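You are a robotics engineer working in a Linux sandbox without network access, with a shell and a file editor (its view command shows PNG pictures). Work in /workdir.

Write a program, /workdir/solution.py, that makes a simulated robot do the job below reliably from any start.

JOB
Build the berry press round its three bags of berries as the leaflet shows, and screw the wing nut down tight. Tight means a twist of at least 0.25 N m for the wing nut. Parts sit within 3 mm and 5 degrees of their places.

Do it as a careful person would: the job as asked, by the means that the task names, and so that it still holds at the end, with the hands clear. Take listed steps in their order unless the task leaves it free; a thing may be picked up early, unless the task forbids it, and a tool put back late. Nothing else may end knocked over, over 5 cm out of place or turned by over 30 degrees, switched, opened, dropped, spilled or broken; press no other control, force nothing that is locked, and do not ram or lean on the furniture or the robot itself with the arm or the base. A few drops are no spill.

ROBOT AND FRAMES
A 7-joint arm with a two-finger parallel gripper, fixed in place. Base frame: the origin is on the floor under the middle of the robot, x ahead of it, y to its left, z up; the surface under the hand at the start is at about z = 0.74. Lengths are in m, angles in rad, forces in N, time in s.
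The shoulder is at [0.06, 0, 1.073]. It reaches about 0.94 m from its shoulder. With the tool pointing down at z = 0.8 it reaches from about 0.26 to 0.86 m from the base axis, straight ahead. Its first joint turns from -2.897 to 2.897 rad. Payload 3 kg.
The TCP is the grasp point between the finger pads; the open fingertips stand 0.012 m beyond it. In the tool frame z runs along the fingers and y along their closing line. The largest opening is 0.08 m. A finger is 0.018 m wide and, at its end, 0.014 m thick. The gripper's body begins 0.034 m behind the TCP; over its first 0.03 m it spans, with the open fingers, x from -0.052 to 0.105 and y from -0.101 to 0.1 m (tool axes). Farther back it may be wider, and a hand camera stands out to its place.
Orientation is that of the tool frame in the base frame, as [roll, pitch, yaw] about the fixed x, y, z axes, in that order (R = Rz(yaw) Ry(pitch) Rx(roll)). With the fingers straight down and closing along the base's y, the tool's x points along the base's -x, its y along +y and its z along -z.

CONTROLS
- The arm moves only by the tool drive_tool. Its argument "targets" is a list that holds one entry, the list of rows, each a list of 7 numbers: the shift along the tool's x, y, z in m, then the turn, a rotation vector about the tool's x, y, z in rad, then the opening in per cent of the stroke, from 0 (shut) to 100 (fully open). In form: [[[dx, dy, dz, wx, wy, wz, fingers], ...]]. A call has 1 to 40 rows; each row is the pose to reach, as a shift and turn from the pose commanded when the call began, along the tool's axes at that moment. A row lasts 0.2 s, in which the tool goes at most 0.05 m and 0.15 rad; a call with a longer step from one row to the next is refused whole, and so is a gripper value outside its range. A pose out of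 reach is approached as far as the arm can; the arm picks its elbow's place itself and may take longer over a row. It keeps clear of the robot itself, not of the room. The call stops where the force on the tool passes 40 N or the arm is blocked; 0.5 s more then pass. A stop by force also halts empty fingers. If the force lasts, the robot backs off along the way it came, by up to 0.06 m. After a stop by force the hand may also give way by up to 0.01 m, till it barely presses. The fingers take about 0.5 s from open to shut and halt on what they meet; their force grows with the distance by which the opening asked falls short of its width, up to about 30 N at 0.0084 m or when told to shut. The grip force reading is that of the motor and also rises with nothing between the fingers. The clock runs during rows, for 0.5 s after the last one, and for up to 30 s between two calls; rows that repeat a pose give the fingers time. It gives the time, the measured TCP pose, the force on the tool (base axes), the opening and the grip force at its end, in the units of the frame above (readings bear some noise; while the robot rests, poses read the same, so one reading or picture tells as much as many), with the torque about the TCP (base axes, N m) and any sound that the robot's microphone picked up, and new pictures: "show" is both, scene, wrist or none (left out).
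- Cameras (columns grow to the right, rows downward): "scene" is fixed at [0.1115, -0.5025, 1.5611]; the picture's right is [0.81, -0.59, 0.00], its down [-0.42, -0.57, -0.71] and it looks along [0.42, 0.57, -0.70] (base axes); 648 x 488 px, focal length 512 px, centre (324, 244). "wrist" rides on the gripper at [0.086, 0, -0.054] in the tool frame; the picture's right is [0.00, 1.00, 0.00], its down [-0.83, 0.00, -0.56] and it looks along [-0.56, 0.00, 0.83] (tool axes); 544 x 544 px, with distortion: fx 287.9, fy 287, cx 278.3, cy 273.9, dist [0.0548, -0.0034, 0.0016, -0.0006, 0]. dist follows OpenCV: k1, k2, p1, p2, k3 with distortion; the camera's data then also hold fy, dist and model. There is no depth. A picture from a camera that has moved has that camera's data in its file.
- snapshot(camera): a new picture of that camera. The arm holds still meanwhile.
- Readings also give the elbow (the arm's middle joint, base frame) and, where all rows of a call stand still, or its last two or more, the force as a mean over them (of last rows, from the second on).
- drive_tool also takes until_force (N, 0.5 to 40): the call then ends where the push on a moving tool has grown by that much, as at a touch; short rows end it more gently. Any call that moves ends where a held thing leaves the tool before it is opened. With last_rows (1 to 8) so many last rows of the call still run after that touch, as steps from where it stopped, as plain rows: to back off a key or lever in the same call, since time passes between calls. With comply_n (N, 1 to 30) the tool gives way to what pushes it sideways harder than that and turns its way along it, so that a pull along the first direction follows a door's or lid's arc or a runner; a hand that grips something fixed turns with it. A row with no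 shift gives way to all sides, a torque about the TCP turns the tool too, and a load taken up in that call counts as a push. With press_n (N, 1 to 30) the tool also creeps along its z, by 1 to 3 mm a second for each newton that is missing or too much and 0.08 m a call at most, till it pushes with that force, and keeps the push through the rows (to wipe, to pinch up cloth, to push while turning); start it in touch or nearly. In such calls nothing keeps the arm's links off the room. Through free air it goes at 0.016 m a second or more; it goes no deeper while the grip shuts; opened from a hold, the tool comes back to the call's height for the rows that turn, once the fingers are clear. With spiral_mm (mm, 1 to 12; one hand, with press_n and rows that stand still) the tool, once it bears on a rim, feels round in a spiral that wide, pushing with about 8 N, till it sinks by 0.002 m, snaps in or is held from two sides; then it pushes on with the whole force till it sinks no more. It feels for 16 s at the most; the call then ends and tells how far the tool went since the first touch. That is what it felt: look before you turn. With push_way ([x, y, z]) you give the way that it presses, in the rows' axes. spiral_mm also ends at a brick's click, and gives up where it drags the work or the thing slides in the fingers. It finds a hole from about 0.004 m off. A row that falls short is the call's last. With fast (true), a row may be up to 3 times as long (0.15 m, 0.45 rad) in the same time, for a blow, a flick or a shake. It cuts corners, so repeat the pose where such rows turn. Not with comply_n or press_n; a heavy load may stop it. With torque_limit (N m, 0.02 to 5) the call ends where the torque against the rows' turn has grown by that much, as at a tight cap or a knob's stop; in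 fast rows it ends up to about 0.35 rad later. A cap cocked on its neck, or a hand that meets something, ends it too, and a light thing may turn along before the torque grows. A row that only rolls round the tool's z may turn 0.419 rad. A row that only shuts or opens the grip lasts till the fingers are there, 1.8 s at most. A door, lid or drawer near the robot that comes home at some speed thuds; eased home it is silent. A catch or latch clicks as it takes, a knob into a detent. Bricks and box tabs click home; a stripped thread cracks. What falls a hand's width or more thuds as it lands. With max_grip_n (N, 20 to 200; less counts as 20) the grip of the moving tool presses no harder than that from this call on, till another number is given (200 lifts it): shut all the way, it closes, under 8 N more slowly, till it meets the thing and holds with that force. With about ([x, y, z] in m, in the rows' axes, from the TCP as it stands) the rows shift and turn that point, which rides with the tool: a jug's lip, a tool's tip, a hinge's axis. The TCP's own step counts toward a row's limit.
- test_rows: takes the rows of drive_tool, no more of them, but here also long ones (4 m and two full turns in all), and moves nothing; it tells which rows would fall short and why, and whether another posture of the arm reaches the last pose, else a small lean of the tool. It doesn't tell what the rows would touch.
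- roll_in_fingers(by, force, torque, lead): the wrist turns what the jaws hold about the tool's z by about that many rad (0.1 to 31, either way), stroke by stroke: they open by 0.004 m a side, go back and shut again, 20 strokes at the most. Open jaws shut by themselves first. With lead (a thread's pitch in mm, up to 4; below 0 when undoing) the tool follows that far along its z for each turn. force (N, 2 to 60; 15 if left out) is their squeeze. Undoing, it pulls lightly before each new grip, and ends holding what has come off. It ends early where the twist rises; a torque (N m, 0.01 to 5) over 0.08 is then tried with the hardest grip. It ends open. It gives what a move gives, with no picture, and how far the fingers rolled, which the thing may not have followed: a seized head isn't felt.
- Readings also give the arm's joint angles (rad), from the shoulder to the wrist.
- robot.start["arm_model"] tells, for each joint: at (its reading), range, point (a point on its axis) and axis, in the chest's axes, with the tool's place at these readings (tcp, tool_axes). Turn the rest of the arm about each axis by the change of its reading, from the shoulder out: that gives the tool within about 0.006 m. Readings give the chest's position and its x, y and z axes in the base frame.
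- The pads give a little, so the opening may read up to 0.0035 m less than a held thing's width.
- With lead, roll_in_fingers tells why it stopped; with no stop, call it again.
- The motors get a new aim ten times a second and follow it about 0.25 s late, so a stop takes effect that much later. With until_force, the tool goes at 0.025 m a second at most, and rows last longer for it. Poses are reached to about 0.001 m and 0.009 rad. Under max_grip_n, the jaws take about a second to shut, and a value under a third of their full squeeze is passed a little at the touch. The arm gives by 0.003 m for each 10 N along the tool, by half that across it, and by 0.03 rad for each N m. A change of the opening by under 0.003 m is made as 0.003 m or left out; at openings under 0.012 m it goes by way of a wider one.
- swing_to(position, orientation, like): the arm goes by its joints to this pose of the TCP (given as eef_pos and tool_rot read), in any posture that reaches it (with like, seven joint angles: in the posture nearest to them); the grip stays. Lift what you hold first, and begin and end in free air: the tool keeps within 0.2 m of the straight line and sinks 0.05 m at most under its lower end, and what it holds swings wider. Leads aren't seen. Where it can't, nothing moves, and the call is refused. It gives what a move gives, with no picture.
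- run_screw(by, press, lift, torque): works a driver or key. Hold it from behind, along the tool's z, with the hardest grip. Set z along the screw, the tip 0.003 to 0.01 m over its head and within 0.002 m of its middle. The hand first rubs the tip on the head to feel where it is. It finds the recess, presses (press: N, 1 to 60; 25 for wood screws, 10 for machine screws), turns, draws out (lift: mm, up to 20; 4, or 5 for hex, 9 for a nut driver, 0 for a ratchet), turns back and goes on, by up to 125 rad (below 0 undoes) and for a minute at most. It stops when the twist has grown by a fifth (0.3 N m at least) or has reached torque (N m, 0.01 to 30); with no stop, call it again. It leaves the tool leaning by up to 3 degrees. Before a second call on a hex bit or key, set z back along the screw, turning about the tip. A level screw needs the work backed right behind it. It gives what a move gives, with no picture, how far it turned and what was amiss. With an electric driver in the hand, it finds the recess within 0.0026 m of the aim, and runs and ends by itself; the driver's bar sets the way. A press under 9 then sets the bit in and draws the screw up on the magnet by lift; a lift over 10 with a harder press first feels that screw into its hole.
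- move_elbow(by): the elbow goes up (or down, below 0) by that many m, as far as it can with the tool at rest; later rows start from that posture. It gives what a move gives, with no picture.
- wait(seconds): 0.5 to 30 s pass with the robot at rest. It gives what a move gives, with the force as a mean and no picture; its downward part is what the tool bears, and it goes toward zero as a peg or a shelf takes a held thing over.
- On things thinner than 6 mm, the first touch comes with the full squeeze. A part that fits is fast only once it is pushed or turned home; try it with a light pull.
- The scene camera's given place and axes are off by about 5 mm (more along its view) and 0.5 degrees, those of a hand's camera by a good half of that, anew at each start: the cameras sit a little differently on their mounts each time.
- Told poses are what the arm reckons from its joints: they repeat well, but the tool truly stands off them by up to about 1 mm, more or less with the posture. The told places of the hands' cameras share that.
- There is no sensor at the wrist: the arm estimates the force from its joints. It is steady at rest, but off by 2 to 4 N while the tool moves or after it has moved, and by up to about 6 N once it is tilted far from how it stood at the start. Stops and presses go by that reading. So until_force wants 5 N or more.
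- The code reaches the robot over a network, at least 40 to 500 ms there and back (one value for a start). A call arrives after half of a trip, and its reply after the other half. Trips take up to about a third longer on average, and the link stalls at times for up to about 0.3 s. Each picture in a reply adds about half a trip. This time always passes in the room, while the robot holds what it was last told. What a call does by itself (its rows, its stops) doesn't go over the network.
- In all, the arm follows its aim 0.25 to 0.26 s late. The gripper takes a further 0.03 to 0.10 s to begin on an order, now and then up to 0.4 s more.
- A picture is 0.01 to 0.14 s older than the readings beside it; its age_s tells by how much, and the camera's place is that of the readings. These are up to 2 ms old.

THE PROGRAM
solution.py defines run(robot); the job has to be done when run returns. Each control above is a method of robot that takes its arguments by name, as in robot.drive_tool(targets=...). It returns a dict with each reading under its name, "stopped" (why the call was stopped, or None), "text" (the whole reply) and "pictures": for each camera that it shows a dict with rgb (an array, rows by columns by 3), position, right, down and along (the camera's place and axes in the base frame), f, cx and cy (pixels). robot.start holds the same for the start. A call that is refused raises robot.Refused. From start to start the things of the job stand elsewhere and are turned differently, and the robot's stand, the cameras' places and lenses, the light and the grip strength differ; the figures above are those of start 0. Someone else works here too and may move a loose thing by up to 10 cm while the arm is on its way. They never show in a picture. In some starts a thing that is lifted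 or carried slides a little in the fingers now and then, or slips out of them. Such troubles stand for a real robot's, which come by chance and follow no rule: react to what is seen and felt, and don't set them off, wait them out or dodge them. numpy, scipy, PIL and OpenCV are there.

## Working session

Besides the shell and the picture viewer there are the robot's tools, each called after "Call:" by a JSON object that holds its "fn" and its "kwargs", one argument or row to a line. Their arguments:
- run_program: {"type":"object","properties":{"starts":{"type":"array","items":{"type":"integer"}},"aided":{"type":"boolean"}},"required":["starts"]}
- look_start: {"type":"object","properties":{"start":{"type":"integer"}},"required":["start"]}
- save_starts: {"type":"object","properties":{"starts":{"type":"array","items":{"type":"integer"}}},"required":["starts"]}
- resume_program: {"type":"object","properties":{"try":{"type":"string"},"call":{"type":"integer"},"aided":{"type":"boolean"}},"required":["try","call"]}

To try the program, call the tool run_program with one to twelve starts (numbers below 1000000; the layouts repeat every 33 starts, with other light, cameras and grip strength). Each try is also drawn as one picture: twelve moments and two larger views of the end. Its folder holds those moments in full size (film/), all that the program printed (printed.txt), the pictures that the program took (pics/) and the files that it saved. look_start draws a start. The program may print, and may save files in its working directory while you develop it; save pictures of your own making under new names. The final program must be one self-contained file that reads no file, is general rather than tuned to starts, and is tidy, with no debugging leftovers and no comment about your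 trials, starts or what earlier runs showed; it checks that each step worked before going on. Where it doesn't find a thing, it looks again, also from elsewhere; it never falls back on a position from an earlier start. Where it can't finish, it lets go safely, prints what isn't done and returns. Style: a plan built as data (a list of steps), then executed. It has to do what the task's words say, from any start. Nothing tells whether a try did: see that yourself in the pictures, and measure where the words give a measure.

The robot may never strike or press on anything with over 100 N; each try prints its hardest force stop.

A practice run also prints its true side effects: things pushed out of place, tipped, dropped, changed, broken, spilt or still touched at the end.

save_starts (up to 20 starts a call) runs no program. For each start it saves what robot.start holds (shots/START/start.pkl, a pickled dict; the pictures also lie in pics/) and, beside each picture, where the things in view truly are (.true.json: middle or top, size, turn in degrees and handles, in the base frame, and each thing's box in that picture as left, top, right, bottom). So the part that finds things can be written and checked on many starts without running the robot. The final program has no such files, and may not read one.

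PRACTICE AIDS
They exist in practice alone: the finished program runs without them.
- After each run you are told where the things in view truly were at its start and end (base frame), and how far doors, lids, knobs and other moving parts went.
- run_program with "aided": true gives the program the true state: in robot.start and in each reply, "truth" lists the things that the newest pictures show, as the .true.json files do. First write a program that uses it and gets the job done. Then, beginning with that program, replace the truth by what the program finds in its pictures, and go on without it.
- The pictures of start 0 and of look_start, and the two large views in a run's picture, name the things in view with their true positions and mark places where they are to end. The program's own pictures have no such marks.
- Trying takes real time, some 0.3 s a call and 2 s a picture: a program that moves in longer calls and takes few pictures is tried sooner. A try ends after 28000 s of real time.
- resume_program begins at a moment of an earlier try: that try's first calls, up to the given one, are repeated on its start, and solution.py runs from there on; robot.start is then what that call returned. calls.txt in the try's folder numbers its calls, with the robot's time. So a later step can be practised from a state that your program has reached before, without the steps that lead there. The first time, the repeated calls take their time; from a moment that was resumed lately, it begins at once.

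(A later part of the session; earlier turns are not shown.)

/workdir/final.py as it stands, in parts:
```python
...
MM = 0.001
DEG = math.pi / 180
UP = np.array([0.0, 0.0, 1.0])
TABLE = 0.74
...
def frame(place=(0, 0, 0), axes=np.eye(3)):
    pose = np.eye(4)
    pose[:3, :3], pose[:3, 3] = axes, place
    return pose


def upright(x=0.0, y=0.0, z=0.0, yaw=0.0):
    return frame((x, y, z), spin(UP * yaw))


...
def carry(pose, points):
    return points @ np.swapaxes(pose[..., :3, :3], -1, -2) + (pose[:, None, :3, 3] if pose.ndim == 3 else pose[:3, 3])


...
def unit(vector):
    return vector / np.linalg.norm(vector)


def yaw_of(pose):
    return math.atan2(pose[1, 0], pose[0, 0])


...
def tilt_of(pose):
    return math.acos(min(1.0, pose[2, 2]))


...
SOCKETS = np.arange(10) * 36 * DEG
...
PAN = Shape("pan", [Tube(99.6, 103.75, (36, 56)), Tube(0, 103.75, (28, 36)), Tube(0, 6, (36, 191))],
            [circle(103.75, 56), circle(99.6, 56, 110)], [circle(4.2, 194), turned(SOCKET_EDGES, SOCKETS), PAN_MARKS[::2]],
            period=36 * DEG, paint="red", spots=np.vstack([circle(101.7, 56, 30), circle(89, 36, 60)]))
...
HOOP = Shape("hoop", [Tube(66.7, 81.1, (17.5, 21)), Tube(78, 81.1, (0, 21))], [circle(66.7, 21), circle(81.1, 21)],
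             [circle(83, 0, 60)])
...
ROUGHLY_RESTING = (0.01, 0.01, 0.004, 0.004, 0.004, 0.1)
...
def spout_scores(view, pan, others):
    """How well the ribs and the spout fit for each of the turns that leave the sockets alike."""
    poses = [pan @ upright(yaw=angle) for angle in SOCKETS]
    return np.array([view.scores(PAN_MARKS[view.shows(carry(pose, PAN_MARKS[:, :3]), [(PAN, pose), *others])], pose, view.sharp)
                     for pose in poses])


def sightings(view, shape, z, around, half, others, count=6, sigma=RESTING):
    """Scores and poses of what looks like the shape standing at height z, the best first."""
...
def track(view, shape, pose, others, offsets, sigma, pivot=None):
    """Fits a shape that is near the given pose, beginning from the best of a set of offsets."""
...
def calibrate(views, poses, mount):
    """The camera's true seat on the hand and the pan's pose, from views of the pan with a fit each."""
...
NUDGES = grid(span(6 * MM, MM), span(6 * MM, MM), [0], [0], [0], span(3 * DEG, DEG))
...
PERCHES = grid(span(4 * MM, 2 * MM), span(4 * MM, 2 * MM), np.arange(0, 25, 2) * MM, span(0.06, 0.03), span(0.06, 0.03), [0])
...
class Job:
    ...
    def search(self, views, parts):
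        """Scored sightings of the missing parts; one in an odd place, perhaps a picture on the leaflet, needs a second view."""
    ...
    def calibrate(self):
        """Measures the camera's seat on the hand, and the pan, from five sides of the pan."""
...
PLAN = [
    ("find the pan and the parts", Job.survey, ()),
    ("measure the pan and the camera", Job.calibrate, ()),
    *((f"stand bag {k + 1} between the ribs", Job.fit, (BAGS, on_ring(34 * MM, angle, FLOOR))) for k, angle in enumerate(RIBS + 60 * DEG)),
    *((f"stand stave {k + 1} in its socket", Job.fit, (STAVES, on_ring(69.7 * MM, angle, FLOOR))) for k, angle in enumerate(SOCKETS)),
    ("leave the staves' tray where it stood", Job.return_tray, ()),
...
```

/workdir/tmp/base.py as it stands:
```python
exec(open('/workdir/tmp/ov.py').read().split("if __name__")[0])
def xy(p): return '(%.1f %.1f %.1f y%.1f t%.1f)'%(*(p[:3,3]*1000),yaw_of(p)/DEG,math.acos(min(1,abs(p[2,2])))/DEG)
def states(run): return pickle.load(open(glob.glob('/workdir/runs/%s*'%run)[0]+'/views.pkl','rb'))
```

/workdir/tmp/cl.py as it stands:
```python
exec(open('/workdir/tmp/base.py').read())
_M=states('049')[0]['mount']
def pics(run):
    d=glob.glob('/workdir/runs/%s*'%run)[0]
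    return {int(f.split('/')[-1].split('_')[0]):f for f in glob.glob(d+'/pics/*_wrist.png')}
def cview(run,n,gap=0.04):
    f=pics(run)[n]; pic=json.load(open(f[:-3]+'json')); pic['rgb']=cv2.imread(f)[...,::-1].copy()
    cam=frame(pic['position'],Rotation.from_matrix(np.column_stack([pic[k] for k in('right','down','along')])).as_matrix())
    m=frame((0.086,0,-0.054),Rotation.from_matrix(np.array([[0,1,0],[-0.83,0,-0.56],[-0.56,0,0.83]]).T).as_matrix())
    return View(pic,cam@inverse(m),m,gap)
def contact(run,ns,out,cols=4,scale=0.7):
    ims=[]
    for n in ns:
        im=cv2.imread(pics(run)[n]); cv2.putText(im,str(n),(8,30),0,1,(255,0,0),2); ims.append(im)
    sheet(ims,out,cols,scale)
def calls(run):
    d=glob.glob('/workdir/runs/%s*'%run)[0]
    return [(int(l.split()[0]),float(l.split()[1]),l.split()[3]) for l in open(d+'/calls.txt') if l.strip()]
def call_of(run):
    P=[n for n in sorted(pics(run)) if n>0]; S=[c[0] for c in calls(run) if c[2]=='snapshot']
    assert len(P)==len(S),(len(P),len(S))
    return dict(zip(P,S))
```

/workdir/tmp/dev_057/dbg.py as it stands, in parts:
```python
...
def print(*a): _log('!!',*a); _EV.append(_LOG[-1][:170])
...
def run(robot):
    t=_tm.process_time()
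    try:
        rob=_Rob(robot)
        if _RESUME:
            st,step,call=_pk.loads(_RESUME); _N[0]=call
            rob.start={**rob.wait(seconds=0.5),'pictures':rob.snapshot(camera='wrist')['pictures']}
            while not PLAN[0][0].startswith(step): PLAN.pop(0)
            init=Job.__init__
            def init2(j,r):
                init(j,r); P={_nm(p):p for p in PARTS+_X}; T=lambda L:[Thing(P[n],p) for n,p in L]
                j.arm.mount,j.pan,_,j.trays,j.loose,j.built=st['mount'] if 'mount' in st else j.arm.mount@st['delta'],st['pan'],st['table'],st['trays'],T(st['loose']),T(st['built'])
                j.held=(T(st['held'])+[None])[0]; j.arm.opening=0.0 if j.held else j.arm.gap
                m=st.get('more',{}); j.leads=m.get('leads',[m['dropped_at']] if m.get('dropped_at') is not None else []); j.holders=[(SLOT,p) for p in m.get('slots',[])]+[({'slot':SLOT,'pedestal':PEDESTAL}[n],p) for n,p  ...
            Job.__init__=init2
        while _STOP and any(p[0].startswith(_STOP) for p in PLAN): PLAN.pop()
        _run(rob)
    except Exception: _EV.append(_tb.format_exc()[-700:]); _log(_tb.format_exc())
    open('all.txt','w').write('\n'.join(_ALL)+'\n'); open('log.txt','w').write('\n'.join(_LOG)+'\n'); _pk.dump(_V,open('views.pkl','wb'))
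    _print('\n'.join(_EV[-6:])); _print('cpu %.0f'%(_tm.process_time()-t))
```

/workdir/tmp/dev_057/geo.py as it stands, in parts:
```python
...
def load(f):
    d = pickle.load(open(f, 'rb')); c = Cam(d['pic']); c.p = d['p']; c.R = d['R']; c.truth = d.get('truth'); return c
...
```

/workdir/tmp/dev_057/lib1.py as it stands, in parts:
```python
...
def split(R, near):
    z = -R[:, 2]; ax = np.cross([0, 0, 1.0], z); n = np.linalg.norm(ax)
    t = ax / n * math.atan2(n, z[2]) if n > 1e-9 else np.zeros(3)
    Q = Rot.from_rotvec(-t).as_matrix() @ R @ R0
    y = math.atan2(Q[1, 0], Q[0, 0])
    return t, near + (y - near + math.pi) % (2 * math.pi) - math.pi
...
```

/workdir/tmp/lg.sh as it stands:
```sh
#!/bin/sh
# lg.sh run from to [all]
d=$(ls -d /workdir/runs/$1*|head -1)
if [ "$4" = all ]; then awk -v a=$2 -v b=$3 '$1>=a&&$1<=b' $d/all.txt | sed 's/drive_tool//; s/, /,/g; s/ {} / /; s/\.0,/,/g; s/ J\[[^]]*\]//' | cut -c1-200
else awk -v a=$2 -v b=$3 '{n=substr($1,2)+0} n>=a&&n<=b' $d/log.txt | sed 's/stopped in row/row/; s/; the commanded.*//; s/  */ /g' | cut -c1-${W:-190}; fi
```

Call:
{"fn": "run_program", "kwargs": {
  "starts": [157,153,156,150]
}}

```text
start 157: the program ran to its end; ended at 876 s after 473 calls; force stops 0; side effects: none; picture: runs/058_start157/film.png
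truly, at the start (base frame, m): berry press pan middle [0.583, 0.21, 0.837], turned 174.0 degrees; muslin berry bag middle [0.696, 0.601, 0.783], turned -90.0 degrees; muslin berry bag middle [0.695, 0.511, 0.783], turned -90.0 degrees; muslin berry bag middle [0.694, 0.421, 0.783], turned -90.0 degrees; press stave middle [0.516, 0.613, 0.801], turned -90.0 degrees; press stave middle [0.515, 0.563, 0.801], turned -90.0 degrees; press stave middle [0.515, 0.513, 0.801], turned -90.0 degrees; press stave middle [0.515, 0.463, 0.801], turned -90.0 degrees; press stave middle [0.514, 0.413, 0.801], turned -90.0 degrees; press stave middle [0.601, 0.612, 0.801], turned -90.0 degrees; press stave middle [0.6, 0.562, 0.801], turned -90.0 degrees; press stave middle [0.6, 0.512, 0.801], turned -90.0 degrees; press stave middle [0.6, 0.462, 0.801], turned -90.0 degrees; press stave middle [0.599, 0.412, 0.801], turned -90.0 degrees; basket hoop middle [0.644, -0.065, 0.754], turned -87.0 degrees; pressing board middle [0.483, -0.057, 0.758], turned -87.0 degrees
truly, at the end (base frame, m): berry press pan middle [0.583, 0.21, 0.837], turned 174.0 degrees; muslin berry bag middle [0.554, 0.214, 0.815], turned -126.0 degrees; press stave middle [0.644, 0.167, 0.834], turned -24.0 degrees; press stave middle [0.574, 0.125, 0.833], turned -96.0 degrees; press stave middle [0.513, 0.18, 0.833], turned -168.0 degrees; press stave middle [0.547, 0.255, 0.833], turned -60.0 degrees; press stave middle [0.588, 0.264, 0.833], turned -96.0 degrees; press stave middle [0.628, 0.247, 0.833], turned -132.0 degrees; press stave middle [0.65, 0.21, 0.833], turned -168.0 degrees; press stave middle [0.617, 0.134, 0.833], turned -60.0 degrees; press stave middle [0.534, 0.143, 0.833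], turned -132.0 degrees; press stave middle [0.518, 0.223, 0.833], turned -24.0 degrees; basket hoop middle [0.582, 0.193, 0.884], turned -83.0 degrees; pressing board middle [0.581, 0.195, 0.868], turned -6.0 degrees; pressing block middle [0.581, 0.195, 0.897], turned -83.0 degrees; thrust washer middle [0.581, 0.194, 0.915], turned -76.0 degrees
[168 328s] !! stand stave 5 in its socket: the stave slipped out of the fingers
[473 876s] !! The press is built and the wing nut is tight.
cpu 53

start 153: the program ran to its end; ended at 855 s after 473 calls; force stops 0; side effects: none; picture: runs/058_start153/film.png
truly, at the start (base frame, m): berry press pan middle [0.552, 0.148, 0.837], turned -82.0 degrees; muslin berry bag middle [0.697, 0.542, 0.783], turned -93.0 degrees; muslin berry bag middle [0.693, 0.452, 0.783], turned -93.0 degrees; muslin berry bag middle [0.688, 0.362, 0.783], turned -93.0 degrees; press stave middle [0.518, 0.561, 0.801], turned -93.0 degrees; press stave middle [0.515, 0.511, 0.801], turned -93.0 degrees; press stave middle [0.513, 0.461, 0.801], turned -93.0 degrees; press stave middle [0.51, 0.411, 0.801], turned -93.0 degrees; press stave middle [0.508, 0.361, 0.801], turned -93.0 degrees; press stave middle [0.603, 0.557, 0.801], turned -93.0 degrees; press stave middle [0.6, 0.507, 0.801], turned -93.0 degrees; press stave middle [0.598, 0.457, 0.801], turned -93.0 degrees; press stave middle [0.595, 0.407, 0.801], turned -93.0 degrees; press stave middle [0.593, 0.357, 0.801], turned -93.0 degrees; basket hoop middle [0.634, -0.168, 0.754], turned -103.0 degrees; pressing board middle [0.482, -0.116, 0.758], turned -103.0 degrees
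truly, at the end (base frame, m): berry press pan middle [0.552, 0.148, 0.837], turned -82.0 degrees; muslin berry bag middle [0.601, 0.155, 0.815], turned 166.0 degrees; muslin berry bag middle [0.545, 0.178, 0.815], turned -14.0 degrees; press stave middle [0.579, 0.219, 0.833], turned -100.0 degrees; press stave middle [0.636, 0.16, 0.833], turned -172.0 degrees; press stave middle [0.598, 0.088, 0.833], turned 116.0 degrees; press stave middle [0.517, 0.101, 0.833], turned -136.0 degrees; press stave middle [0.498, 0.14, 0.833], turned -172.0 degrees; press stave middle [0.505, 0.183, 0.833], turned -27.0 degrees; press stave middle [0.537, 0.211, 0.834], turned -64.0 degrees; press stave middle [0.617, 0.199, 0.833], turned -136.0 degrees; press stave middle [0.629, 0.118, 0.833], turned -28.0 degrees; press stave middle [0.555, 0.081, 0.833], turned -99.0 degrees; basket hoop middle [0.567, 0.15, 0.884], turned -104.0 degrees; pressing board middle [0.568, 0.15, 0.868], turned -82.0 degrees; pressing block middle [0.568, 0.15, 0.897], turned -105.0 degrees
[473 855s] !! The press is built and the wing nut is tight.
cpu 40

start 156: the program ran to its end; ended at 226 s after 94 calls; force stops 9, the hardest at 71 N; side effects: none; picture: runs/058_start156/film.png
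truly, at the start (base frame, m): berry press pan middle [0.606, 0.242, 0.837], turned -171.0 degrees; muslin berry bag middle [0.694, 0.643, 0.783], turned -90.0 degrees; muslin berry bag middle [0.694, 0.553, 0.783], turned -90.0 degrees; muslin berry bag middle [0.695, 0.463, 0.783], turned -90.0 degrees; press stave middle [0.514, 0.653, 0.801], turned -90.0 degrees; press stave middle [0.514, 0.603, 0.801], turned -90.0 degrees; press stave middle [0.514, 0.553, 0.801], turned -90.0 degrees; press stave middle [0.514, 0.503, 0.801], turned -90.0 degrees; press stave middle [0.515, 0.453, 0.801], turned -90.0 degrees; press stave middle [0.599, 0.653, 0.801], turned -90.0 degrees; press stave middle [0.599, 0.603, 0.801], turned -90.0 degrees; press stave middle [0.599, 0.553, 0.801], turned -90.0 degrees; press stave middle [0.599, 0.503, 0.801], turned -90.0 degrees; press stave middle [0.6, 0.453, 0.801], turned -90.0 degrees; basket hoop middle [0.644, -0.037, 0.754], turned -94.0 degrees; pressing board middle [0.486, -0.007, 0.758], turned -94.0 degrees
truly, at the end (base frame, m): berry press pan middle [0.606, 0.242, 0.837], turned -171.0 degrees; muslin berry bag middle [0.575, 0.238, 0.815], turned -109.0 degrees; muslin berry bag middle [0.614, 0.552, 0.783], turned -85.0 degrees; muslin berry bag middle [0.618, 0.463, 0.783], turned -90.0 degrees; press stave middle [0.438, 0.654, 0.801], turned -91.0 degrees; press stave middle [0.437, 0.604, 0.801], turned -91.0 degrees; press stave middle [0.436, 0.553, 0.801], turned -90.0 degrees; press stave middle [0.436, 0.503, 0.801], turned -89.0 degrees; press stave middle [0.437, 0.453, 0.801], turned -89.0 degrees; press stave middle [0.523, 0.653, 0.801], turned -91.0 degrees; press stave middle [0.522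, 0.603, 0.801], turned -91.0 degrees; press stave middle [0.521, 0.553, 0.801], turned -90.0 degrees; press stave middle [0.521, 0.503, 0.801], turned -90.0 degrees; press stave middle [0.522, 0.453, 0.801], turned -90.0 degrees; basket hoop middle [0.644, -0.037, 0.754], turned -94.0 degrees; pressing board middle [0.486, -0.007, 0.758], turned -94.0 degrees
[77 189s] !! stand bag 1 between the ribs: the arm was stopped: stopped in row 11: the force on the tool passed its limit at 48 N (the readings are from after the stop); 
[80 195s] !! stand bag 1 between the ribs: the arm was stopped: stopped in row 11: the force on the tool passed its limit at 49 N (the readings are from after the stop); 
[83 201s] !! stand bag 1 between the ribs: the arm was stopped: stopped in row 11: the force on the tool passed its limit at 55 N (the readings are from after the stop); 
[86 206s] !! stand bag 1 between the ribs: the arm was stopped: stopped in row 10: the force on the tool passed its limit at 40 N (the readings are from after the stop); 
[89 212s] !! stand bag 1 between the ribs: the arm was stopped: stopped in row 11: the force on the tool passed its limit at 69 N (the readings are from after the stop); 
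[94 226s] !! Not done: stand bag 1 between the ribs; stand bag 2 between the ribs; stand bag 3 between the ribs; stand stave 1 in its socket; stand stave 2 in its socket;
cpu 25

start 150: the program ran to its end; ended at 946 s after 490 calls; force stops 0; side effects: none; picture: runs/058_start150/film.png
truly, at the start (base frame, m): berry press pan middle [0.543, 0.138, 0.837], turned -81.0 degrees; muslin berry bag middle [0.696, 0.521, 0.783], turned -95.0 degrees; muslin berry bag middle [0.688, 0.432, 0.783], turned -95.0 degrees; muslin berry bag middle [0.68, 0.342, 0.783], turned -95.0 degrees; press stave middle [0.517, 0.547, 0.801], turned -95.0 degrees; press stave middle [0.513, 0.498, 0.801], turned -95.0 degrees; press stave middle [0.509, 0.448, 0.801], turned -95.0 degrees; press stave middle [0.504, 0.398, 0.801], turned -95.0 degrees; press stave middle [0.5, 0.348, 0.801], turned -95.0 degrees; press stave middle [0.602, 0.54, 0.801], turned -95.0 degrees; press stave middle [0.598, 0.49, 0.801], turned -95.0 degrees; press stave middle [0.593, 0.44, 0.801], turned -95.0 degrees; press stave middle [0.589, 0.39, 0.801], turned -95.0 degrees; press stave middle [0.584, 0.341, 0.801], turned -95.0 degrees; basket hoop middle [0.631, -0.142, 0.754], turned -84.0 degrees; pressing board middle [0.47, -0.143, 0.758], turned -84.0 degrees
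truly, at the end (base frame, m): berry press pan middle [0.543, 0.138, 0.837], turned -81.0 degrees; muslin berry bag middle [0.545, 0.107, 0.815], turned -6.0 degrees; press stave middle [0.57, 0.209, 0.833], turned -100.0 degrees; press stave middle [0.627, 0.15, 0.833], turned -171.0 degrees; press stave middle [0.59, 0.078, 0.833], turned 117.0 degrees; press stave middle [0.508, 0.091, 0.833], turned -135.0 degrees; press stave middle [0.489, 0.13, 0.833], turned -171.0 degrees; press stave middle [0.498, 0.171, 0.834], turned -27.0 degrees; press stave middle [0.527, 0.202, 0.833], turned -64.0 degrees; press stave middle [0.608, 0.189, 0.833], turned -135.0 degrees; press stave middle [0.62, 0.108, 0.833], turned -27.0 degrees; press stave middle [0.547, 0.071, 0.833], turned -99.0 degrees; basket hoop middle [0.559, 0.139, 0.884], turned -85.0 degrees; pressing board middle [0.559, 0.14, 0.868], turned -82.0 degrees; pressing block middle [0.558, 0.14, 0.897], turned -86.0 degrees; thrust washer middle [0.558, 0.14, 0.915], turned -85.0 degrees
[267 536s] !! put the hoop over the staves: the hoop slipped out of the fingers
[275 552s] !! put the hoop over the staves: the hoop slipped out of the fingers
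[490 946s] !! The press is built and the wing nut is tight.
cpu 45
```

```bash
cd /workdir && W=220 tmp/lg.sh 058_start156 44 80; tmp/lg.sh 058_start156 50 78 all
```

```text
[44 122s] track bag held 0.64 n 128 [ 0.9 0.4 -0.8] [0.2 0.2 0.1]
[44 122s] held (-23.6 0.1 63.7 y42.0 t20.8)
[44 122s] track pan 0.88 n 619 [-0.2 0. 0. ] [ 0. -0. -0.1]
[46 126s] track pan 0.94 n 511 [ 0.5 -0.4 0. ] [-0. -0. 0.]
[47 126s] stop {'until_force': 9.0} [0.5754, 0.2401, 0.8494] F [0.1, 0.6, -0.1] T [-0.05, -0.05, -0.05] gap 0.0449 row 11: touch
[47 129s] in (-0.3 -0.0 5.4 y-0.2 t0.2) F [0.1, 0.6, -0.1]
[50 132s] track pan 0.92 n 662 [-0.2 0.1 0. ] [-0. -0. 0.]
[50 132s] track bag 0.74 n 136 [-2. -1.9 0. ] [ 0. -0. -0.]
[52 140s] track pan 0.92 n 693 [-0.1 0.4 0. ] [ 0. -0. 0.1]
[52 140s] track bag 0.78 n 135 [-2.1 -2. 0. ] [-0. 0. -0.]
[52 140s] !! stand bag 1 between the ribs: the bag does not sit in its place
[56 148s] tri bag 0.70 (617.3 554.0 743.8 y-0.0 t0.7)
[56 148s] tri bag 0.28 (624.6 551.9 740.3 y-0.0 t1.0)
[56 148s] close True bag (616.9 553.3 744.0 y-0.0 t0.0) hand (617.3 553.7 882.6 y-30.1 t13.1)
[62 160s] took bag (616.9 553.3 813.0 y-30.0 t13.0) gap 45.3
[64 163s] track bag held 0.69 n 125 [ 1.9 -0.1 -0.7] [-0.3 -0.6 -0.1]
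[64 163s] held (-14.4 0.3 67.0 y-30.7 t13.6)
[64 163s] track pan 0.89 n 647 [-0.1 -0.3 0. ] [ 0. 0. -0.]
[65 163s] stop {} [0.5771, 0.2424, 0.9233] F [2.3, -0.1, -1.4] T [-0.08, 0.31, 0.03] gap 0.0453 row 11: the force on the tool passed its limit at 60 N (the readings are from after the stop)
[65 167s] !! stand bag 1 between the ribs: the arm was stopped: row 11: the force on the tool passed its limit at 60 N (the readings are from after the stop)
[67 170s] track bag held 0.72 n 125 [ 0.1 -0.1 -0.7] [-1. -1. -0.3]
[67 170s] held (-15.5 1.5 66.0 y-30.9 t14.6)
[67 170s] track pan 0.91 n 631 [0.2 0.3 0. ] [ 0. 0. -0.1]
[68 170s] stop {} [0.5773, 0.2429, 0.9223] F [-0.1, 0.9, 3.2] T [0.01, 0.04, 0.01] gap 0.0451 row 11: the force on the tool passed its limit at 47 N (the readings are from after the stop)
[68 173s] !! stand bag 1 between the ribs: the arm was stopped: row 11: the force on the tool passed its limit at 47 N (the readings are from after the stop)
[70 175s] track bag held 0.68 n 123 [ 0.3 -0.1 -0.5] [-0.3 -0.2 -0.1]
[70 175s] held (-15.4 1.9 65.4 y-30.9 t14.8)
[70 175s] track pan 0.91 n 626 [-0.1 -0.2 0. ] [-0. 0. -0.]
[71 175s] stop {} [0.5779, 0.2437, 0.9218] F [0.9, 0.1, -2.0] T [-0.09, 0.09, -0.01] gap 0.0458 row 11: the force on the tool passed its limit at 71 N (the readings are from after the stop)
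[71 178s] !! stand bag 1 between the ribs: the arm was stopped: row 11: the force on the tool passed its limit at 71 N (the readings are from after the stop)
[73 181s] track bag held 0.69 n 125 [-0.7 -0.2 -0.3] [-1.2 -0.2 -0.3]
[73 181s] held (-16.3 3.2 65.0 y-31.0 t15.2)
[73 181s] track pan 0.90 n 629 [0.1 0.3 0. ] [0. 0. 0.]
[74 181s] stop {} [0.5758, 0.2398, 0.9215] F [-0.2, -0.5, -1.7] T [0.09, 0.0, -0.04] gap 0.0455 row 10: the force on the tool passed its limit at 40 N (the readings are from after the stop)
[74 184s] !! stand bag 1 between the ribs: the arm was stopped: row 10: the force on the tool passed its limit at 40 N (the readings are from after the stop)
[76 186s] track bag held 0.70 n 124 [ 0.9 0.1 -0.5] [-0.5 -0.4 -0.1]
[76 186s] held (-15.8 3.9 64.3 y-31.1 t15.6)
[76 186s] track pan 0.90 n 626 [-0.1 -0.2 0. ] [-0. 0. -0.]
[77 186s] stop {} [0.5766, 0.2432, 0.9212] F [0.6, 0.7, 0.9] T [0.02, 0.11, 0.01] gap 0.0455 row 11: the force on the tool passed its limit at 48 N (the readings are from after the stop)
[77 189s] !! stand bag 1 between the ribs: the arm was stopped: row 11: the force on the tool passed its limit at 48 N (the readings are from after the stop)
[79 192s] track bag held 0.70 n 123 [ 0. -0. 0.] [-0.2 -0.1 -0.1]
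[79 192s] held (-15.9 4.2 64.3 y-31.1 t15.8)
[79 192s] track pan 0.91 n 620 [-0. -0.1 0. ] [-0. 0. 0.1]
[80 192s] stop {} [0.5769, 0.2422, 0.9212] F [1.1, -0.4, 0.7] T [-0.1, 0.11, -0.07] gap 0.0455 row 11: the force on the tool passed its limit at 49 N (the readings are from after the stop)
[80 195s] !! stand bag 1 between the ribs: the arm was stopped: row 11: the force on the tool passed its limit at 49 N (the readings are from after the stop)
51 139.5  n30 last[43,0.8,-59.6,-31.5,-2,171.5,73.1] -> [593.4,246.3,1005.8] rpy[0.1,-0.1,24.9] F[0.8,0.3,-0.5] T[0.03,0.14,-0.02] gap 0.0589 
53 145.7  n23 last[-114,243,92.4,14.2,7.3,-124.4,85.6] -> [594.7,514.7,912.5] rpy[-0.1,-13.1,149.9] F[0.5,-0.8,-0.7] T[0.08,0.1,-0.05] gap 0.0690 
55 148.1  n7 last[-6.8,-44.9,29.1,0,-0,-0,85.6] -> [617.3,553.7,882.6] rpy[-0.1,-13.1,149.9] F[1.3,0.4,-0.1] T[-0.09,0.18,-0.13] gap 0.0690 
57 150.6  n6 last[-9.7,0.2,42.1,0,-0,-0,85.6] -> [617.7,552.7,839.1] rpy[-0.1,-13.1,149.9] F[1.2,1.4,-1.3] T[-0.16,0.12,-0.03] gap 0.0690 
58 152.2  n4 last[-1,-0.1,-0.2,0,0,0,85.6] -> [616.7,554,839.7] rpy[-0.1,-13.1,149.9] F[0.3,0.8,1.0] T[-0.08,0.13,0.04] gap 0.0690 
59 153.6  n4 last[0.5,0.5,0.1,0,0,0,85.6] -> [617,553.1,839.4] rpy[-0.1,-13.1,149.9] F[1.7,0.9,-0.7] T[-0.1,0.22,-0.05] gap 0.0690 
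60 156.5  n11 last[-5.9,0,25.7,0,-0,0,85.6] {'until_force': 10} -> [616.7,553.5,813.4] rpy[-0.1,-13.1,149.9] F[0.4,0.7,1.1] T[-0.04,0.03,-0.07] gap 0.0690 
61 158.2  n2 last[0,0,0,0,0,0,0.0] -> [616.7,553.5,813.6] rpy[-0,-13.1,149.9] F[0,0.8,1.3] T[-0.04,-0.04,-0.07] gap 0.0453 
62 159.5  n3 last[5.6,-0,-24.4,-0,-0,0,0.0] -> [616.5,553.1,837.8] rpy[-0,-13,149.9] F[2.6,0,-2.2] T[0,0.28,-0.03] gap 0.0453 
63 163.4  n16 last[160.4,291.3,-153.1,-0.2,0,0.7,0.0] -> [576.2,239.5,1023.0] rpy[0.1,-13,149.1] F[0.6,0.2,-1.8] T[-0.04,0.15,0.01] gap 0.0451 
65 166.8  n13 last[-36.8,0.3,151.6,0.3,0.6,0,0.0] -> [577.1,242.4,923.3] rpy[0.2,-14,148.9] F[2.3,-0.1,-1.4] T[-0.08,0.31,0.03] gap 0.0453 stopped in row 11: the force on the tool passed its limit at
66 169.6  n11 last[22.7,2,-96.6,-4.6,-0.3,19.2,0.0] -> [575.2,241.7,1021.9] rpy[0.3,-13.4,129.1] F[0.3,0.8,-1.9] T[-0.05,-0.02,-0.12] gap 0.0451 
68 172.9  n13 last[-36.4,0.7,151.3,1,1,0.3,0.0] -> [577.3,242.9,922.3] rpy[1,-14.5,128.9] F[-0.1,0.9,3.2] T[0.01,0.04,0.01] gap 0.0451 stopped in row 11: the force on the tool passed its limit at
69 175.2  n8 last[24.7,1.1,-96.4,0.4,0.1,0.1,0.0] -> [574.8,241.3,1020.8] rpy[1.3,-14.5,128.8] F[1.4,0.7,-0.5] T[-0.06,0.18,-0.05] gap 0.0451 
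71 178.5  n13 last[-39,3.8,150.3,0.4,0.2,0.1,0.0] -> [577.9,243.7,921.8] rpy[1.7,-15,128.5] F[0.9,0.1,-2.0] T[-0.09,0.09,-0.01] gap 0.0458 stopped in row 11: the force on the tool passed its limit at
72 180.8  n8 last[25.8,1.1,-96.1,0.1,-0.3,-0.2,0.0] -> [575.3,240.9,1020.5] rpy[1.3,-14.5,128.7] F[1.5,0.2,-0.8] T[-0.09,0.22,0.02] gap 0.0458 
74 183.9  n13 last[-38.8,4.3,150,1.4,0.2,0.3,0.0] -> [575.8,239.8,921.5] rpy[2.9,-15,128.3] F[-0.2,-0.5,-1.7] T[0.09,0,-0.04] gap 0.0455 stopped in row 10: the force on the tool passed its limit at
75 186.2  n8 last[24.7,-5.1,-96.3,0.2,-0.2,-0,0.0] -> [574.9,240.8,1021.5] rpy[3.1,-14.9,128.3] F[0.8,1.3,-0.7] T[-0.11,0.11,-0.04] gap 0.0455 
77 189.4  n13 last[-40.5,8.1,150.3,0.5,0.4,0.2,0.0] -> [576.6,243.2,921.2] rpy[3.3,-15.3,128.1] F[0.6,0.7,0.9] T[0.02,0.11,0.01] gap 0.0455 stopped in row 11: the force on the tool passed its limit at
78 191.7  n8 last[26.5,-2.9,-95.5,0.4,-0.1,-0,0.0] -> [575.1,240.8,1019.0] rpy[3.7,-15.3,128.0] F[-0.6,-1.1,-0.3] T[0.07,-0.01,0.05] gap 0.0455 
```

View /workdir/runs/058_start156/film.png

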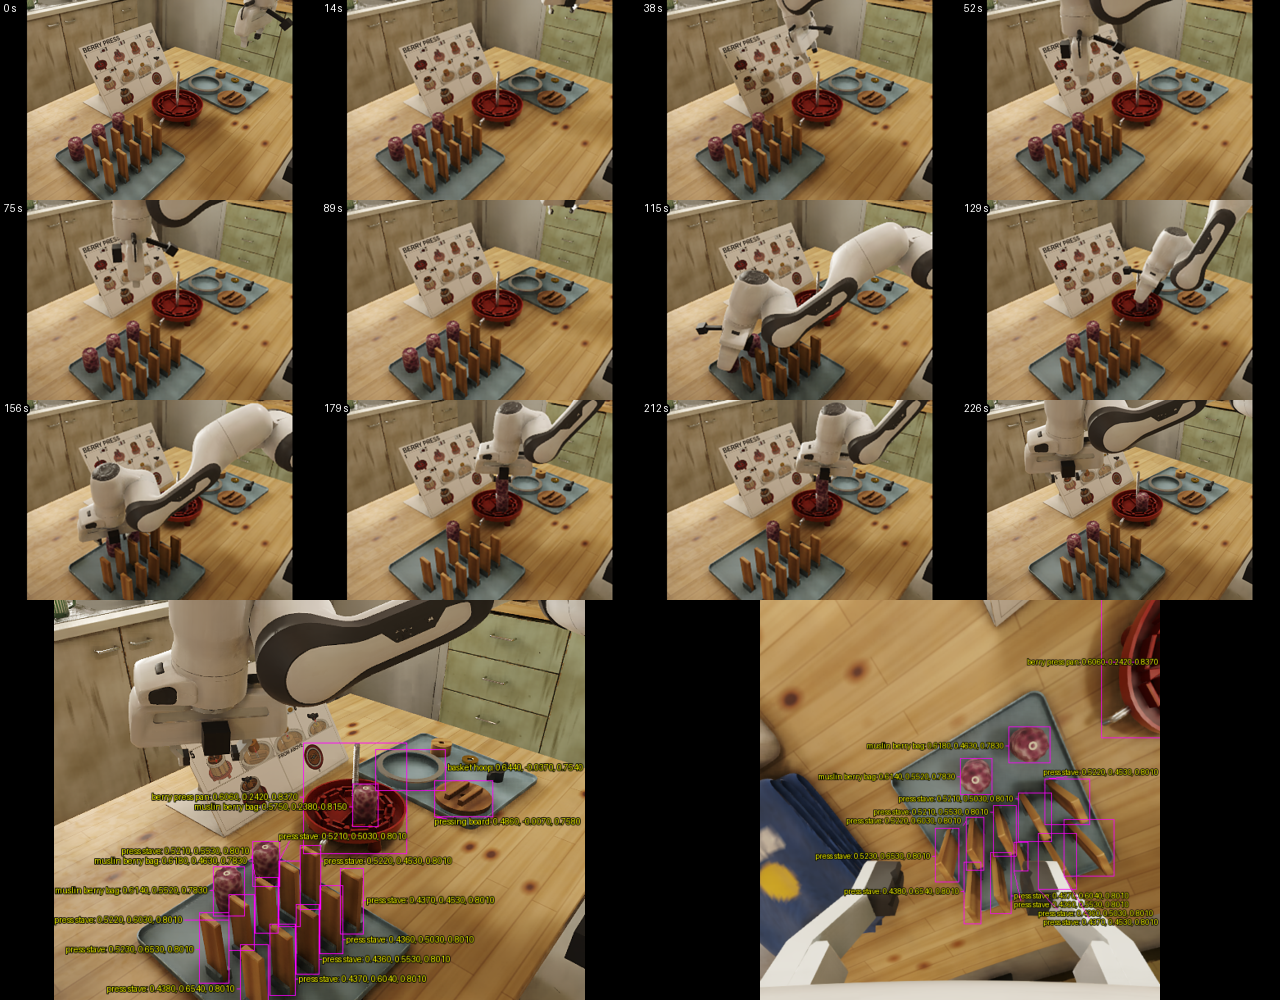

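```bash
cd /workdir && export OMP_NUM_THREADS=1 && cat > tmp/st1.py <<'E'
import glob,re,sys,collections,numpy as np
rows=collections.defaultdict(list)
for d in sorted(glob.glob('runs/0[3-9]*_start*/log.txt')):
    L=open(d).read().split('\n'); step=None
    for i,l in enumerate(L):
        m=re.search(r'STEP (.*)',l)
        if m: step=m.group(1)
        m=re.search(r'  in \((\S+) (\S+) (\S+) y(\S+) t(\S+)\)',l)
        if m and step:
            kind=next(k for k in('bag','stave','hoop','board','washer','block','nut') if k in step.split(' between')[0].split(' on the')[0].split(' over')[0])
            touch='touch' in L[i-1]
            t=None
            for k in L[i+1:i+8]:
                mm=re.search(r'track %s +(\S+) n \d+ \[([^\]]*)\] \[([^\]]*)\]'%kind,k)
                if mm: t=[float(x) for x in mm.group(2).split()]; break
            if t: rows[kind].append((d.split('/')[1],float(m.group(3)),touch,np.hypot(*t[:2]),t[2]))
for k,v in rows.items():
    z=np.array([r[1] for r in v]); o=np.array([r[3] for r in v])
    print(k,len(v),'z pct',np.round(np.percentile(z,[0,10,50,90,97,100]),1),'off pct',np.round(np.percentile(o,[10,50,90,97,99,100]),1),'touch',np.mean([r[2] for r in v]).round(2))
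for r in rows['bag']:
    if r[1]>3 or r[3]>2: print(r)
print()
for r in rows['hoop']:
    if r[3]>1.8: print(r)
E
python tmp/st1.py; grep -l "does not sit" runs/*/log.txt runs/*/printed.txt 2>/dev/null | tr '\n' ' '
```

```text
stave 597 z pct [ 0.4  6.   7.3  8.6  9.3 10.6] off pct [0.3 0.8 1.5 2.2 2.6 4.8] touch 0.0
bag 190 z pct [-0.2  0.3  1.   1.7  1.9  5.4] off pct [0.4 0.9 1.7 2.  2.5 2.8] touch 0.44
hoop 44 z pct [3.9 4.8 6.1 7.1 7.8 7.8] off pct [0.4 0.8 1.4 4.9 6.3 6.4] touch 0.57
board 43 z pct [-0.3  0.   0.2  0.6  0.8  1.1] off pct [0.3 0.6 0.9 1.  1.  1. ] touch 0.49
block 44 z pct [-0.2  0.   0.3  0.6  0.8  0.9] off pct [0.4 0.7 1.  1.3 1.3 1.3] touch 0.57
washer 44 z pct [0.7 2.9 4.2 4.9 5.2 5.3] off pct [0.3 0.6 1.1 1.2 1.3 1.3] touch 0.0
nut 45 z pct [ 9.4  9.9 10.3 10.9 11.6 12.7] off pct [0.1 0.3 0.7 1.  1.1 1.1] touch 1.0
('037_start122', 1.9, True, np.float64(2.5238858928247927), 0.0)
('037_start124', 1.0, False, np.float64(2.1400934559032696), 0.0)
('040_start134', 1.5, True, np.float64(2.505992817228334), 0.0)
('055_start6', 1.0, True, np.float64(2.1540659228538015), 0.0)
('056_start16', 1.4, False, np.float64(2.0223748416156684), 0.0)
('058_start156', 5.4, True, np.float64(2.7586228448267445), 0.0)

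('040_start128', 5.3, True, np.float64(1.8248287590894658), -0.1)
('040_start130', 5.2, False, np.float64(6.161980201201558), -0.6)
('055_start7', 5.3, False, np.float64(6.395310782127793), -0.1)
runs/021_start2/log.txt runs/021_start4/log.txt runs/021_start6/log.txt runs/022_start9/log.txt runs/027_start31/log.txt runs/058_start156/log.txt runs/021_start2/printed.txt runs/021_start4/printed.txt runs/022_start9/printed.txt runs/027_start31/printed.txt runs/051_start138/printed.txt runs/057_start157/printed.txt 
```

```bash
cd /workdir && export OMP_NUM_THREADS=1 && cat > tmp/h1.py <<'E'
exec(open('/workdir/tmp/cl.py').read())
R='057_start157'
vs=[cview(R,n,0.08) for n in sorted(pics(R))[1:22]]
i=next(k for k,v in enumerate(vs) if abs(v.hand[2,3]-0.99)<0.004 and tilt_of(v.hand@frame(axes=np.diag([1,-1,-1])))<0.03)
vs=vs[i:i+5]; fs=[sightings(v,PAN,TABLE,vs[0].hand[:3,3],0.15,[],3,ROUGHLY_RESTING)[0][1] for v in vs]
m=vs[0].mount; mount,pan=calibrate(vs,fs,m)
pan=pan@upright(yaw=SOCKETS[np.argmax(sum(spout_scores(v,pan,[]) for v in vs))]); print(xy(pan))
built=[(a[0].shape,a[1]) for n,f,a in PLAN if f is Job.fit][:14]
for n,g in ((359,.027),(364,0),(370,0),(375,0),(380,0),(386,.08),(388,.08)):
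    v=cview(R,n,g); v.mount=mount
    p,s=track(v,PAN,pan,[(a,pan@b) for a,b in built],NUDGES,(1.5*MM,1.5*MM,1e-5,1e-5,1e-5,0.015))
    goal=p@built[-1][1]
    h,sc=track(v,HOOP,goal,[(PAN,p)]+[(a,p@b) for a,b in built[:-1]],PERCHES,(1.5*MM,1.5*MM,3*MM,0.02,0.02,0.03))
    print(n,'pan',xy(p),round(s,2),'hoop',xy(h),round(sc,2),np.round((carry(h,10.5*MM*UP)-carry(goal,10.5*MM*UP))*1000,1))
E
python tmp/h1.py; for r in 040_start130 055_start7; do n=$(grep -n "STEP put the hoop" runs/$r/log.txt | sed 's/.*\[\([0-9]*\) .*/\1/'); W=200 tmp/lg.sh $r $((n+8)) $((n+26)) | grep -v "tri \|close\|track pan"; done
```

```text
(581.2 195.8 740.0 y84.3 t0.0)
359 pan (581.3 196.0 740.0 y84.5 t0.0) 0.7 hoop (577.7 198.8 873.1 y84.5 t0.0) 0.87 [-3.6  2.9 -0.4]
364 pan (581.2 195.7 740.0 y84.4 t0.0) 0.68 hoop (584.4 199.4 873.2 y84.4 t0.2) 0.9 [ 3.2  3.8 -0.3]
370 pan (581.0 195.8 740.0 y84.5 t0.0) 0.64 hoop (577.0 199.2 873.6 y84.5 t0.3) 0.93 [-4.   3.5  0.1]
375 pan (581.2 195.8 740.0 y84.4 t0.0) 0.7 hoop (583.8 198.2 873.3 y84.4 t0.2) 0.9 [ 2.5  2.3 -0.2]
380 pan (581.1 195.7 740.0 y84.4 t0.0) 0.68 hoop (577.9 196.7 873.7 y84.4 t0.2) 0.94 [-3.2  1.1  0.2]
386 pan (581.3 196.0 740.0 y84.4 t0.0) 0.67 hoop (584.0 197.4 872.3 y84.4 t0.5) 0.9 [ 2.8  1.4 -1.2]
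388 pan (580.7 196.1 740.0 y84.4 t0.0) 0.72 hoop (583.4 198.5 873.3 y84.4 t0.2) 0.93 [ 2.7  2.4 -0.2]
[274 550s] track hoop held 0.82 n 122 [0.8 0.3 0.4] [-0.8 0. -0.6]
[274 550s] held (1.6 74.6 23.1 y-130.6 t0.8)
[278 558s] in (0.7 0.4 5.2 y-0.1 t0.1) F [1.6, -0.1, 3.9]
[281 563s] track hoop 0.91 n 316 [ 4.6 -4.1 -0.6] [-0. 0.3 0. ]
[286 576s] track hoop 0.94 n 336 [ 0.5 3.2 -0.4] [ 0.3 -0.3 -0. ]
[292 482s] !! DROP hoop up 33 aside 0
[292 482s] !! put the hoop over the staves: the hoop slipped out of the fingers
[302 497s] track hoop held 0.71 n 99 [-1.7 -0.1 0. ] [-0.2 0.2 1.3]
[302 497s] held (-3.2 74.0 23.5 y-138.7 t0.3)
[305 502s] in (0.5 -0.1 5.3 y0.4 t0.1) F [0.0, -0.9, 6.4]
```

```bash
cd /workdir && export OMP_NUM_THREADS=1 && cat > tmp/st2.py <<'E'
exec(open('/workdir/tmp/cl.py').read())
import re
for d in sorted(glob.glob('runs/0[2-9]*_start*/log.txt')):
    L=open(d).read().split('\n'); step=''
    for i,l in enumerate(L):
        m=re.search(r'STEP (.*)',l)
        if m: step=m.group(1)
        m=re.search(r'\[(\d+) .*  in \((\S+) (\S+) (\S+) y(\S+) t(\S+)\) F (.*)',l)
        if m and 'hoop' in step:
            n=int(m.group(1)); T=[]
            for k in L[i+1:i+22]:
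                if 'STEP' in k: break
                mm=re.search(r'\[(\d+) .*track hoop +(0\S+) n \d+ \[([^\]]*)\] \[([^\]]*)\]',k)
                if mm: T.append((int(mm.group(1)),np.array([float(x) for x in mm.group(3).split()])))
            if not T: continue
            S={s['n']:s for s in pickle.load(open(d.replace('log.txt','views.pkl'),'rb'))}
            s=S.get(T[0][0])
            if s is None: continue
            r=unit((s['hand'][:3,3]-s['pan'][:3,3])*[1,1,0]); t=np.cross(UP,r)
            rel=(math.atan2(r[1],r[0])-yaw_of(s['pan']))/DEG%36
            o=T[0][1]
            if np.hypot(*o[:2])>1.3: print(d.split('/')[1],'z',m.group(4),'touch' in L[i-1],m.group(7),'rel %.0f'%rel,'rad %.1f tan %.1f'%(o@r,o@t),[np.round(x[1][:2],1).tolist() for x in T])
v=cview('057_start157',359); r=unit((v.hand[:3,3]-[.5812,.1958,0])*[1,1,0]); print(r, np.array([-3.6,2.9,0])@r,np.array([-3.6,2.9,0])@np.cross(UP,r),(math.atan2(r[1],r[0])/DEG-84.4)%36)
E
python tmp/st2.py; n=$(grep "STEP put the hoop" runs/040_start130/log.txt | sed 's/.*\[\([0-9]*\) .*/\1/'); tmp/lg.sh 040_start130 275 292 all;  W=200 tmp/lg.sh 040_start130 275 300
```

```text
027_start22 z 5.6 True [1.5, -0.6, 2.8] rel 33 rad -1.0 tan 1.5 [[-0.2, -1.8]]
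027_start23 z 7.1 True [-1.7, 1.1, -1.9] rel 22 rad 0.4 tan -1.5 [[-0.4, -1.5]]
027_start27 z 5.5 False [0.0, 0.2, 7.3] rel 32 rad -1.2 tan -0.6 [[1.3, -0.3]]
027_start28 z 6.1 False [0.0, 1.0, 6.7] rel 22 rad 1.3 tan 0.0 [[0.9, -1.0]]
027_start31 z 5.7 True [-1.6, -1.2, 0.6] rel 32 rad 3.9 tan -0.3 [[2.8, -2.8]]
037_start115 z 6.3 False [-2.0, 0.6, 6.0] rel 33 rad 1.5 tan 0.4 [[1.4, -0.7]]
037_start122 z 5.5 False [0.4, -0.5, 6.0] rel 32 rad -1.3 tan 0.3 [[1.1, -0.8]]
037_start124 z 7.5 True [0.3, 0.2, 1.9] rel 25 rad -0.7 tan 1.1 [[-0.1, -1.3]]
040_start127 z 5.4 True [0.8, 0.7, 1.5] rel 22 rad -1.4 tan 0.1 [[0.8, -1.1]]
040_start128 z 5.3 True [-0.6, 0.4, 1.2] rel 30 rad -1.6 tan -1.0 [[-1.8, 0.3]]
040_start130 z 5.2 False [1.6, -0.1, 3.9] rel 33 rad 6.2 tan -0.2 [[4.6, -4.1], [0.5, 3.2], [0.9, 1.5]]
055_start7 z 5.3 False [0.0, -0.9, 6.4] rel 31 rad 6.3 tan -1.3 [[2.9, -5.7], [2.0, 1.8], [-1.3, 0.5]]
058_start157 z 6.5 False [-1.1, 1.4, 6.5] rel 24 rad 1.2 tan -0.7 [[0.6, -1.3]]
[-0.82361436  0.56715023  0.        ] 4.609747366866069 -0.34674084511540265 25.04825956155591
275 553.0  n5 last[-0.6,-0,54.4,0.9,0,0.8,0.0] -> [665.3,103.9,922.3] rpy[0.7,-0.1,48.8] F[0.5,1.3,-2.8] T[-0.2,-0.13,-0.01] gap 0.0137 
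277 555.3  n4 last[0.5,-0,0,0,0,0,0.0] -> [664.8,103.4,922.4] rpy[0.9,0,48.8] F[1.5,0.2,-1.5] T[-0.07,0.14,0.14] gap 0.0137 
278 558.2  n10 last[0,0.3,22.6,-0,0,0,0.0] {'until_force': 9.0} -> [665.6,103.9,902.9] rpy[0.9,0.1,48.8] F[1.6,-0.1,3.9] T[-0.05,0.2,0.05] gap 0.0137 
279 560.4  n2 last[0,0,0,0,0,0,33.8] -> [665.7,103.8,903.0] rpy[0.8,0,48.8] F[1.7,-0.1,1.3] T[-0.01,0.25,0.05] gap 0.0267 
280 562.9  n8 last[-0,-1.2,-85,0,0,0,33.8] -> [665,103.8,985.1] rpy[0.9,0,48.8] F[1.4,0.8,-2.1] T[-0.03,0.21,-0.03] gap 0.0267 
282 568.5  n18 last[0.8,-26.6,87.5,-0.6,0.7,89.9,0.0] -> [686,84.5,898.3] rpy[-0,0,-41.0] F[2.5,1.1,-0.2] T[-0.21,0.29,0.03] gap 0.0000 
283 570.5  n6 last[12.5,-0.4,-0.2,0,-0,-0,0.0] {'until_force': 8} -> [675.9,93.7,898.2] rpy[-0,0.1,-41.0] F[2.6,-1.1,-1.1] T[0.16,0.2,-0.03] gap 0.0000 
284 572.5  n6 last[-12.2,0,-60,0,0,0,0.0] -> [684.6,85,958.3] rpy[-0.1,0.1,-41.0] F[1.8,0.1,0.0] T[0.01,0.23,-0.05] gap 0.0000 
285 575.9  n13 last[88.6,18.4,-84.9,0,0,-56.5,0.0] -> [630.1,156.2,1043.5] rpy[0.1,0.1,15.3] F[2.2,0.9,-1.3] T[-0.07,0.29,0.01] gap 0.0000 
287 580.6  n15 last[-16.2,91.8,145,-0,-0,-67,0.0] -> [621.6,249.6,898.2] rpy[-0,0.2,82.3] F[0.4,0.3,-0.1] T[-0.13,0.07,0.04] gap 0.0000 
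288 582.3  n4 last[9.6,-0.2,-0.3,0,0,-0,0.0] {'until_force': 8} -> [620.8,240.5,898.8] rpy[-0,0.2,82.3] F[0.5,3.2,0.1] T[-0.31,0.12,-0.05] gap 0.0000 
289 584.3  n6 last[-9.2,0,-60,0,0,0,0.0] -> [621.3,249,958.5] rpy[-0,0.2,82.3] F[0.4,0.6,-1.7] T[-0.13,0.01,-0.06] gap 0.0000 
290 587.5  n12 last[84.3,17.4,-84.9,-0,0,-53.1,0.0] -> [593,168.2,1043.0] rpy[0.1,0.2,135.5] F[1,-0.3,-1.1] T[-0.04,0.28,0.03] gap 0.0000 
292 592.5  n13 last[31.2,281.9,172,-0,0.1,42.4,77.2] -> [418,-55.3,871.8] rpy[0.2,-0.3,93.1] F[1,0.2,0.1] T[-0.16,0.15,0.11] gap 0.0619 
[276 553s] track pan 0.78 n 234 [-0.5 -0.3 0. ] [0. 0. 0.1]
[278 558s] in (0.7 0.4 5.2 y-0.1 t0.1) F [1.6, -0.1, 3.9]
[281 563s] track pan 0.65 n 306 [ 0.8 0.1 -0. ] [-0. 0. -0.]
[281 563s] track hoop 0.91 n 316 [ 4.6 -4.1 -0.6] [-0. 0.3 0. ]
[286 576s] track pan 0.69 n 322 [-0.2 -0.1 0. ] [-0. 0. -0.1]
[286 576s] track hoop 0.94 n 336 [ 0.5 3.2 -0.4] [ 0.3 -0.3 -0. ]
[291 588s] track pan 0.72 n 298 [-0.1 -0. -0. ] [-0. 0. 0.4]
[291 588s] track hoop 0.93 n 336 [ 0.9 1.5 -0.4] [-0.3 0.3 0. ]
[291 588s] STEP lay the board on the bags
[295 595s] tri board 0.87 (459.6 -87.2 743.9 y93.0 t0.1)
[295 595s] tri board 0.21 (443.1 -67.0 742.6 y65.7 t2.2)
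[295 595s] close True board (459.6 -87.3 744.0 y93.0 t0.0) hand (462.1 -52.6 841.7 y-87.0 t0.2)
[300 603s] stop {} [0.4644, -0.0473, 0.9171] F [2.3, 0.6, -0.9] T [-0.13, 0.27, 0.0] gap 0.0 row 5: the held thing left the tool
[300 605s] !! lay the board on the bags: the board slipped out of the fingers
```

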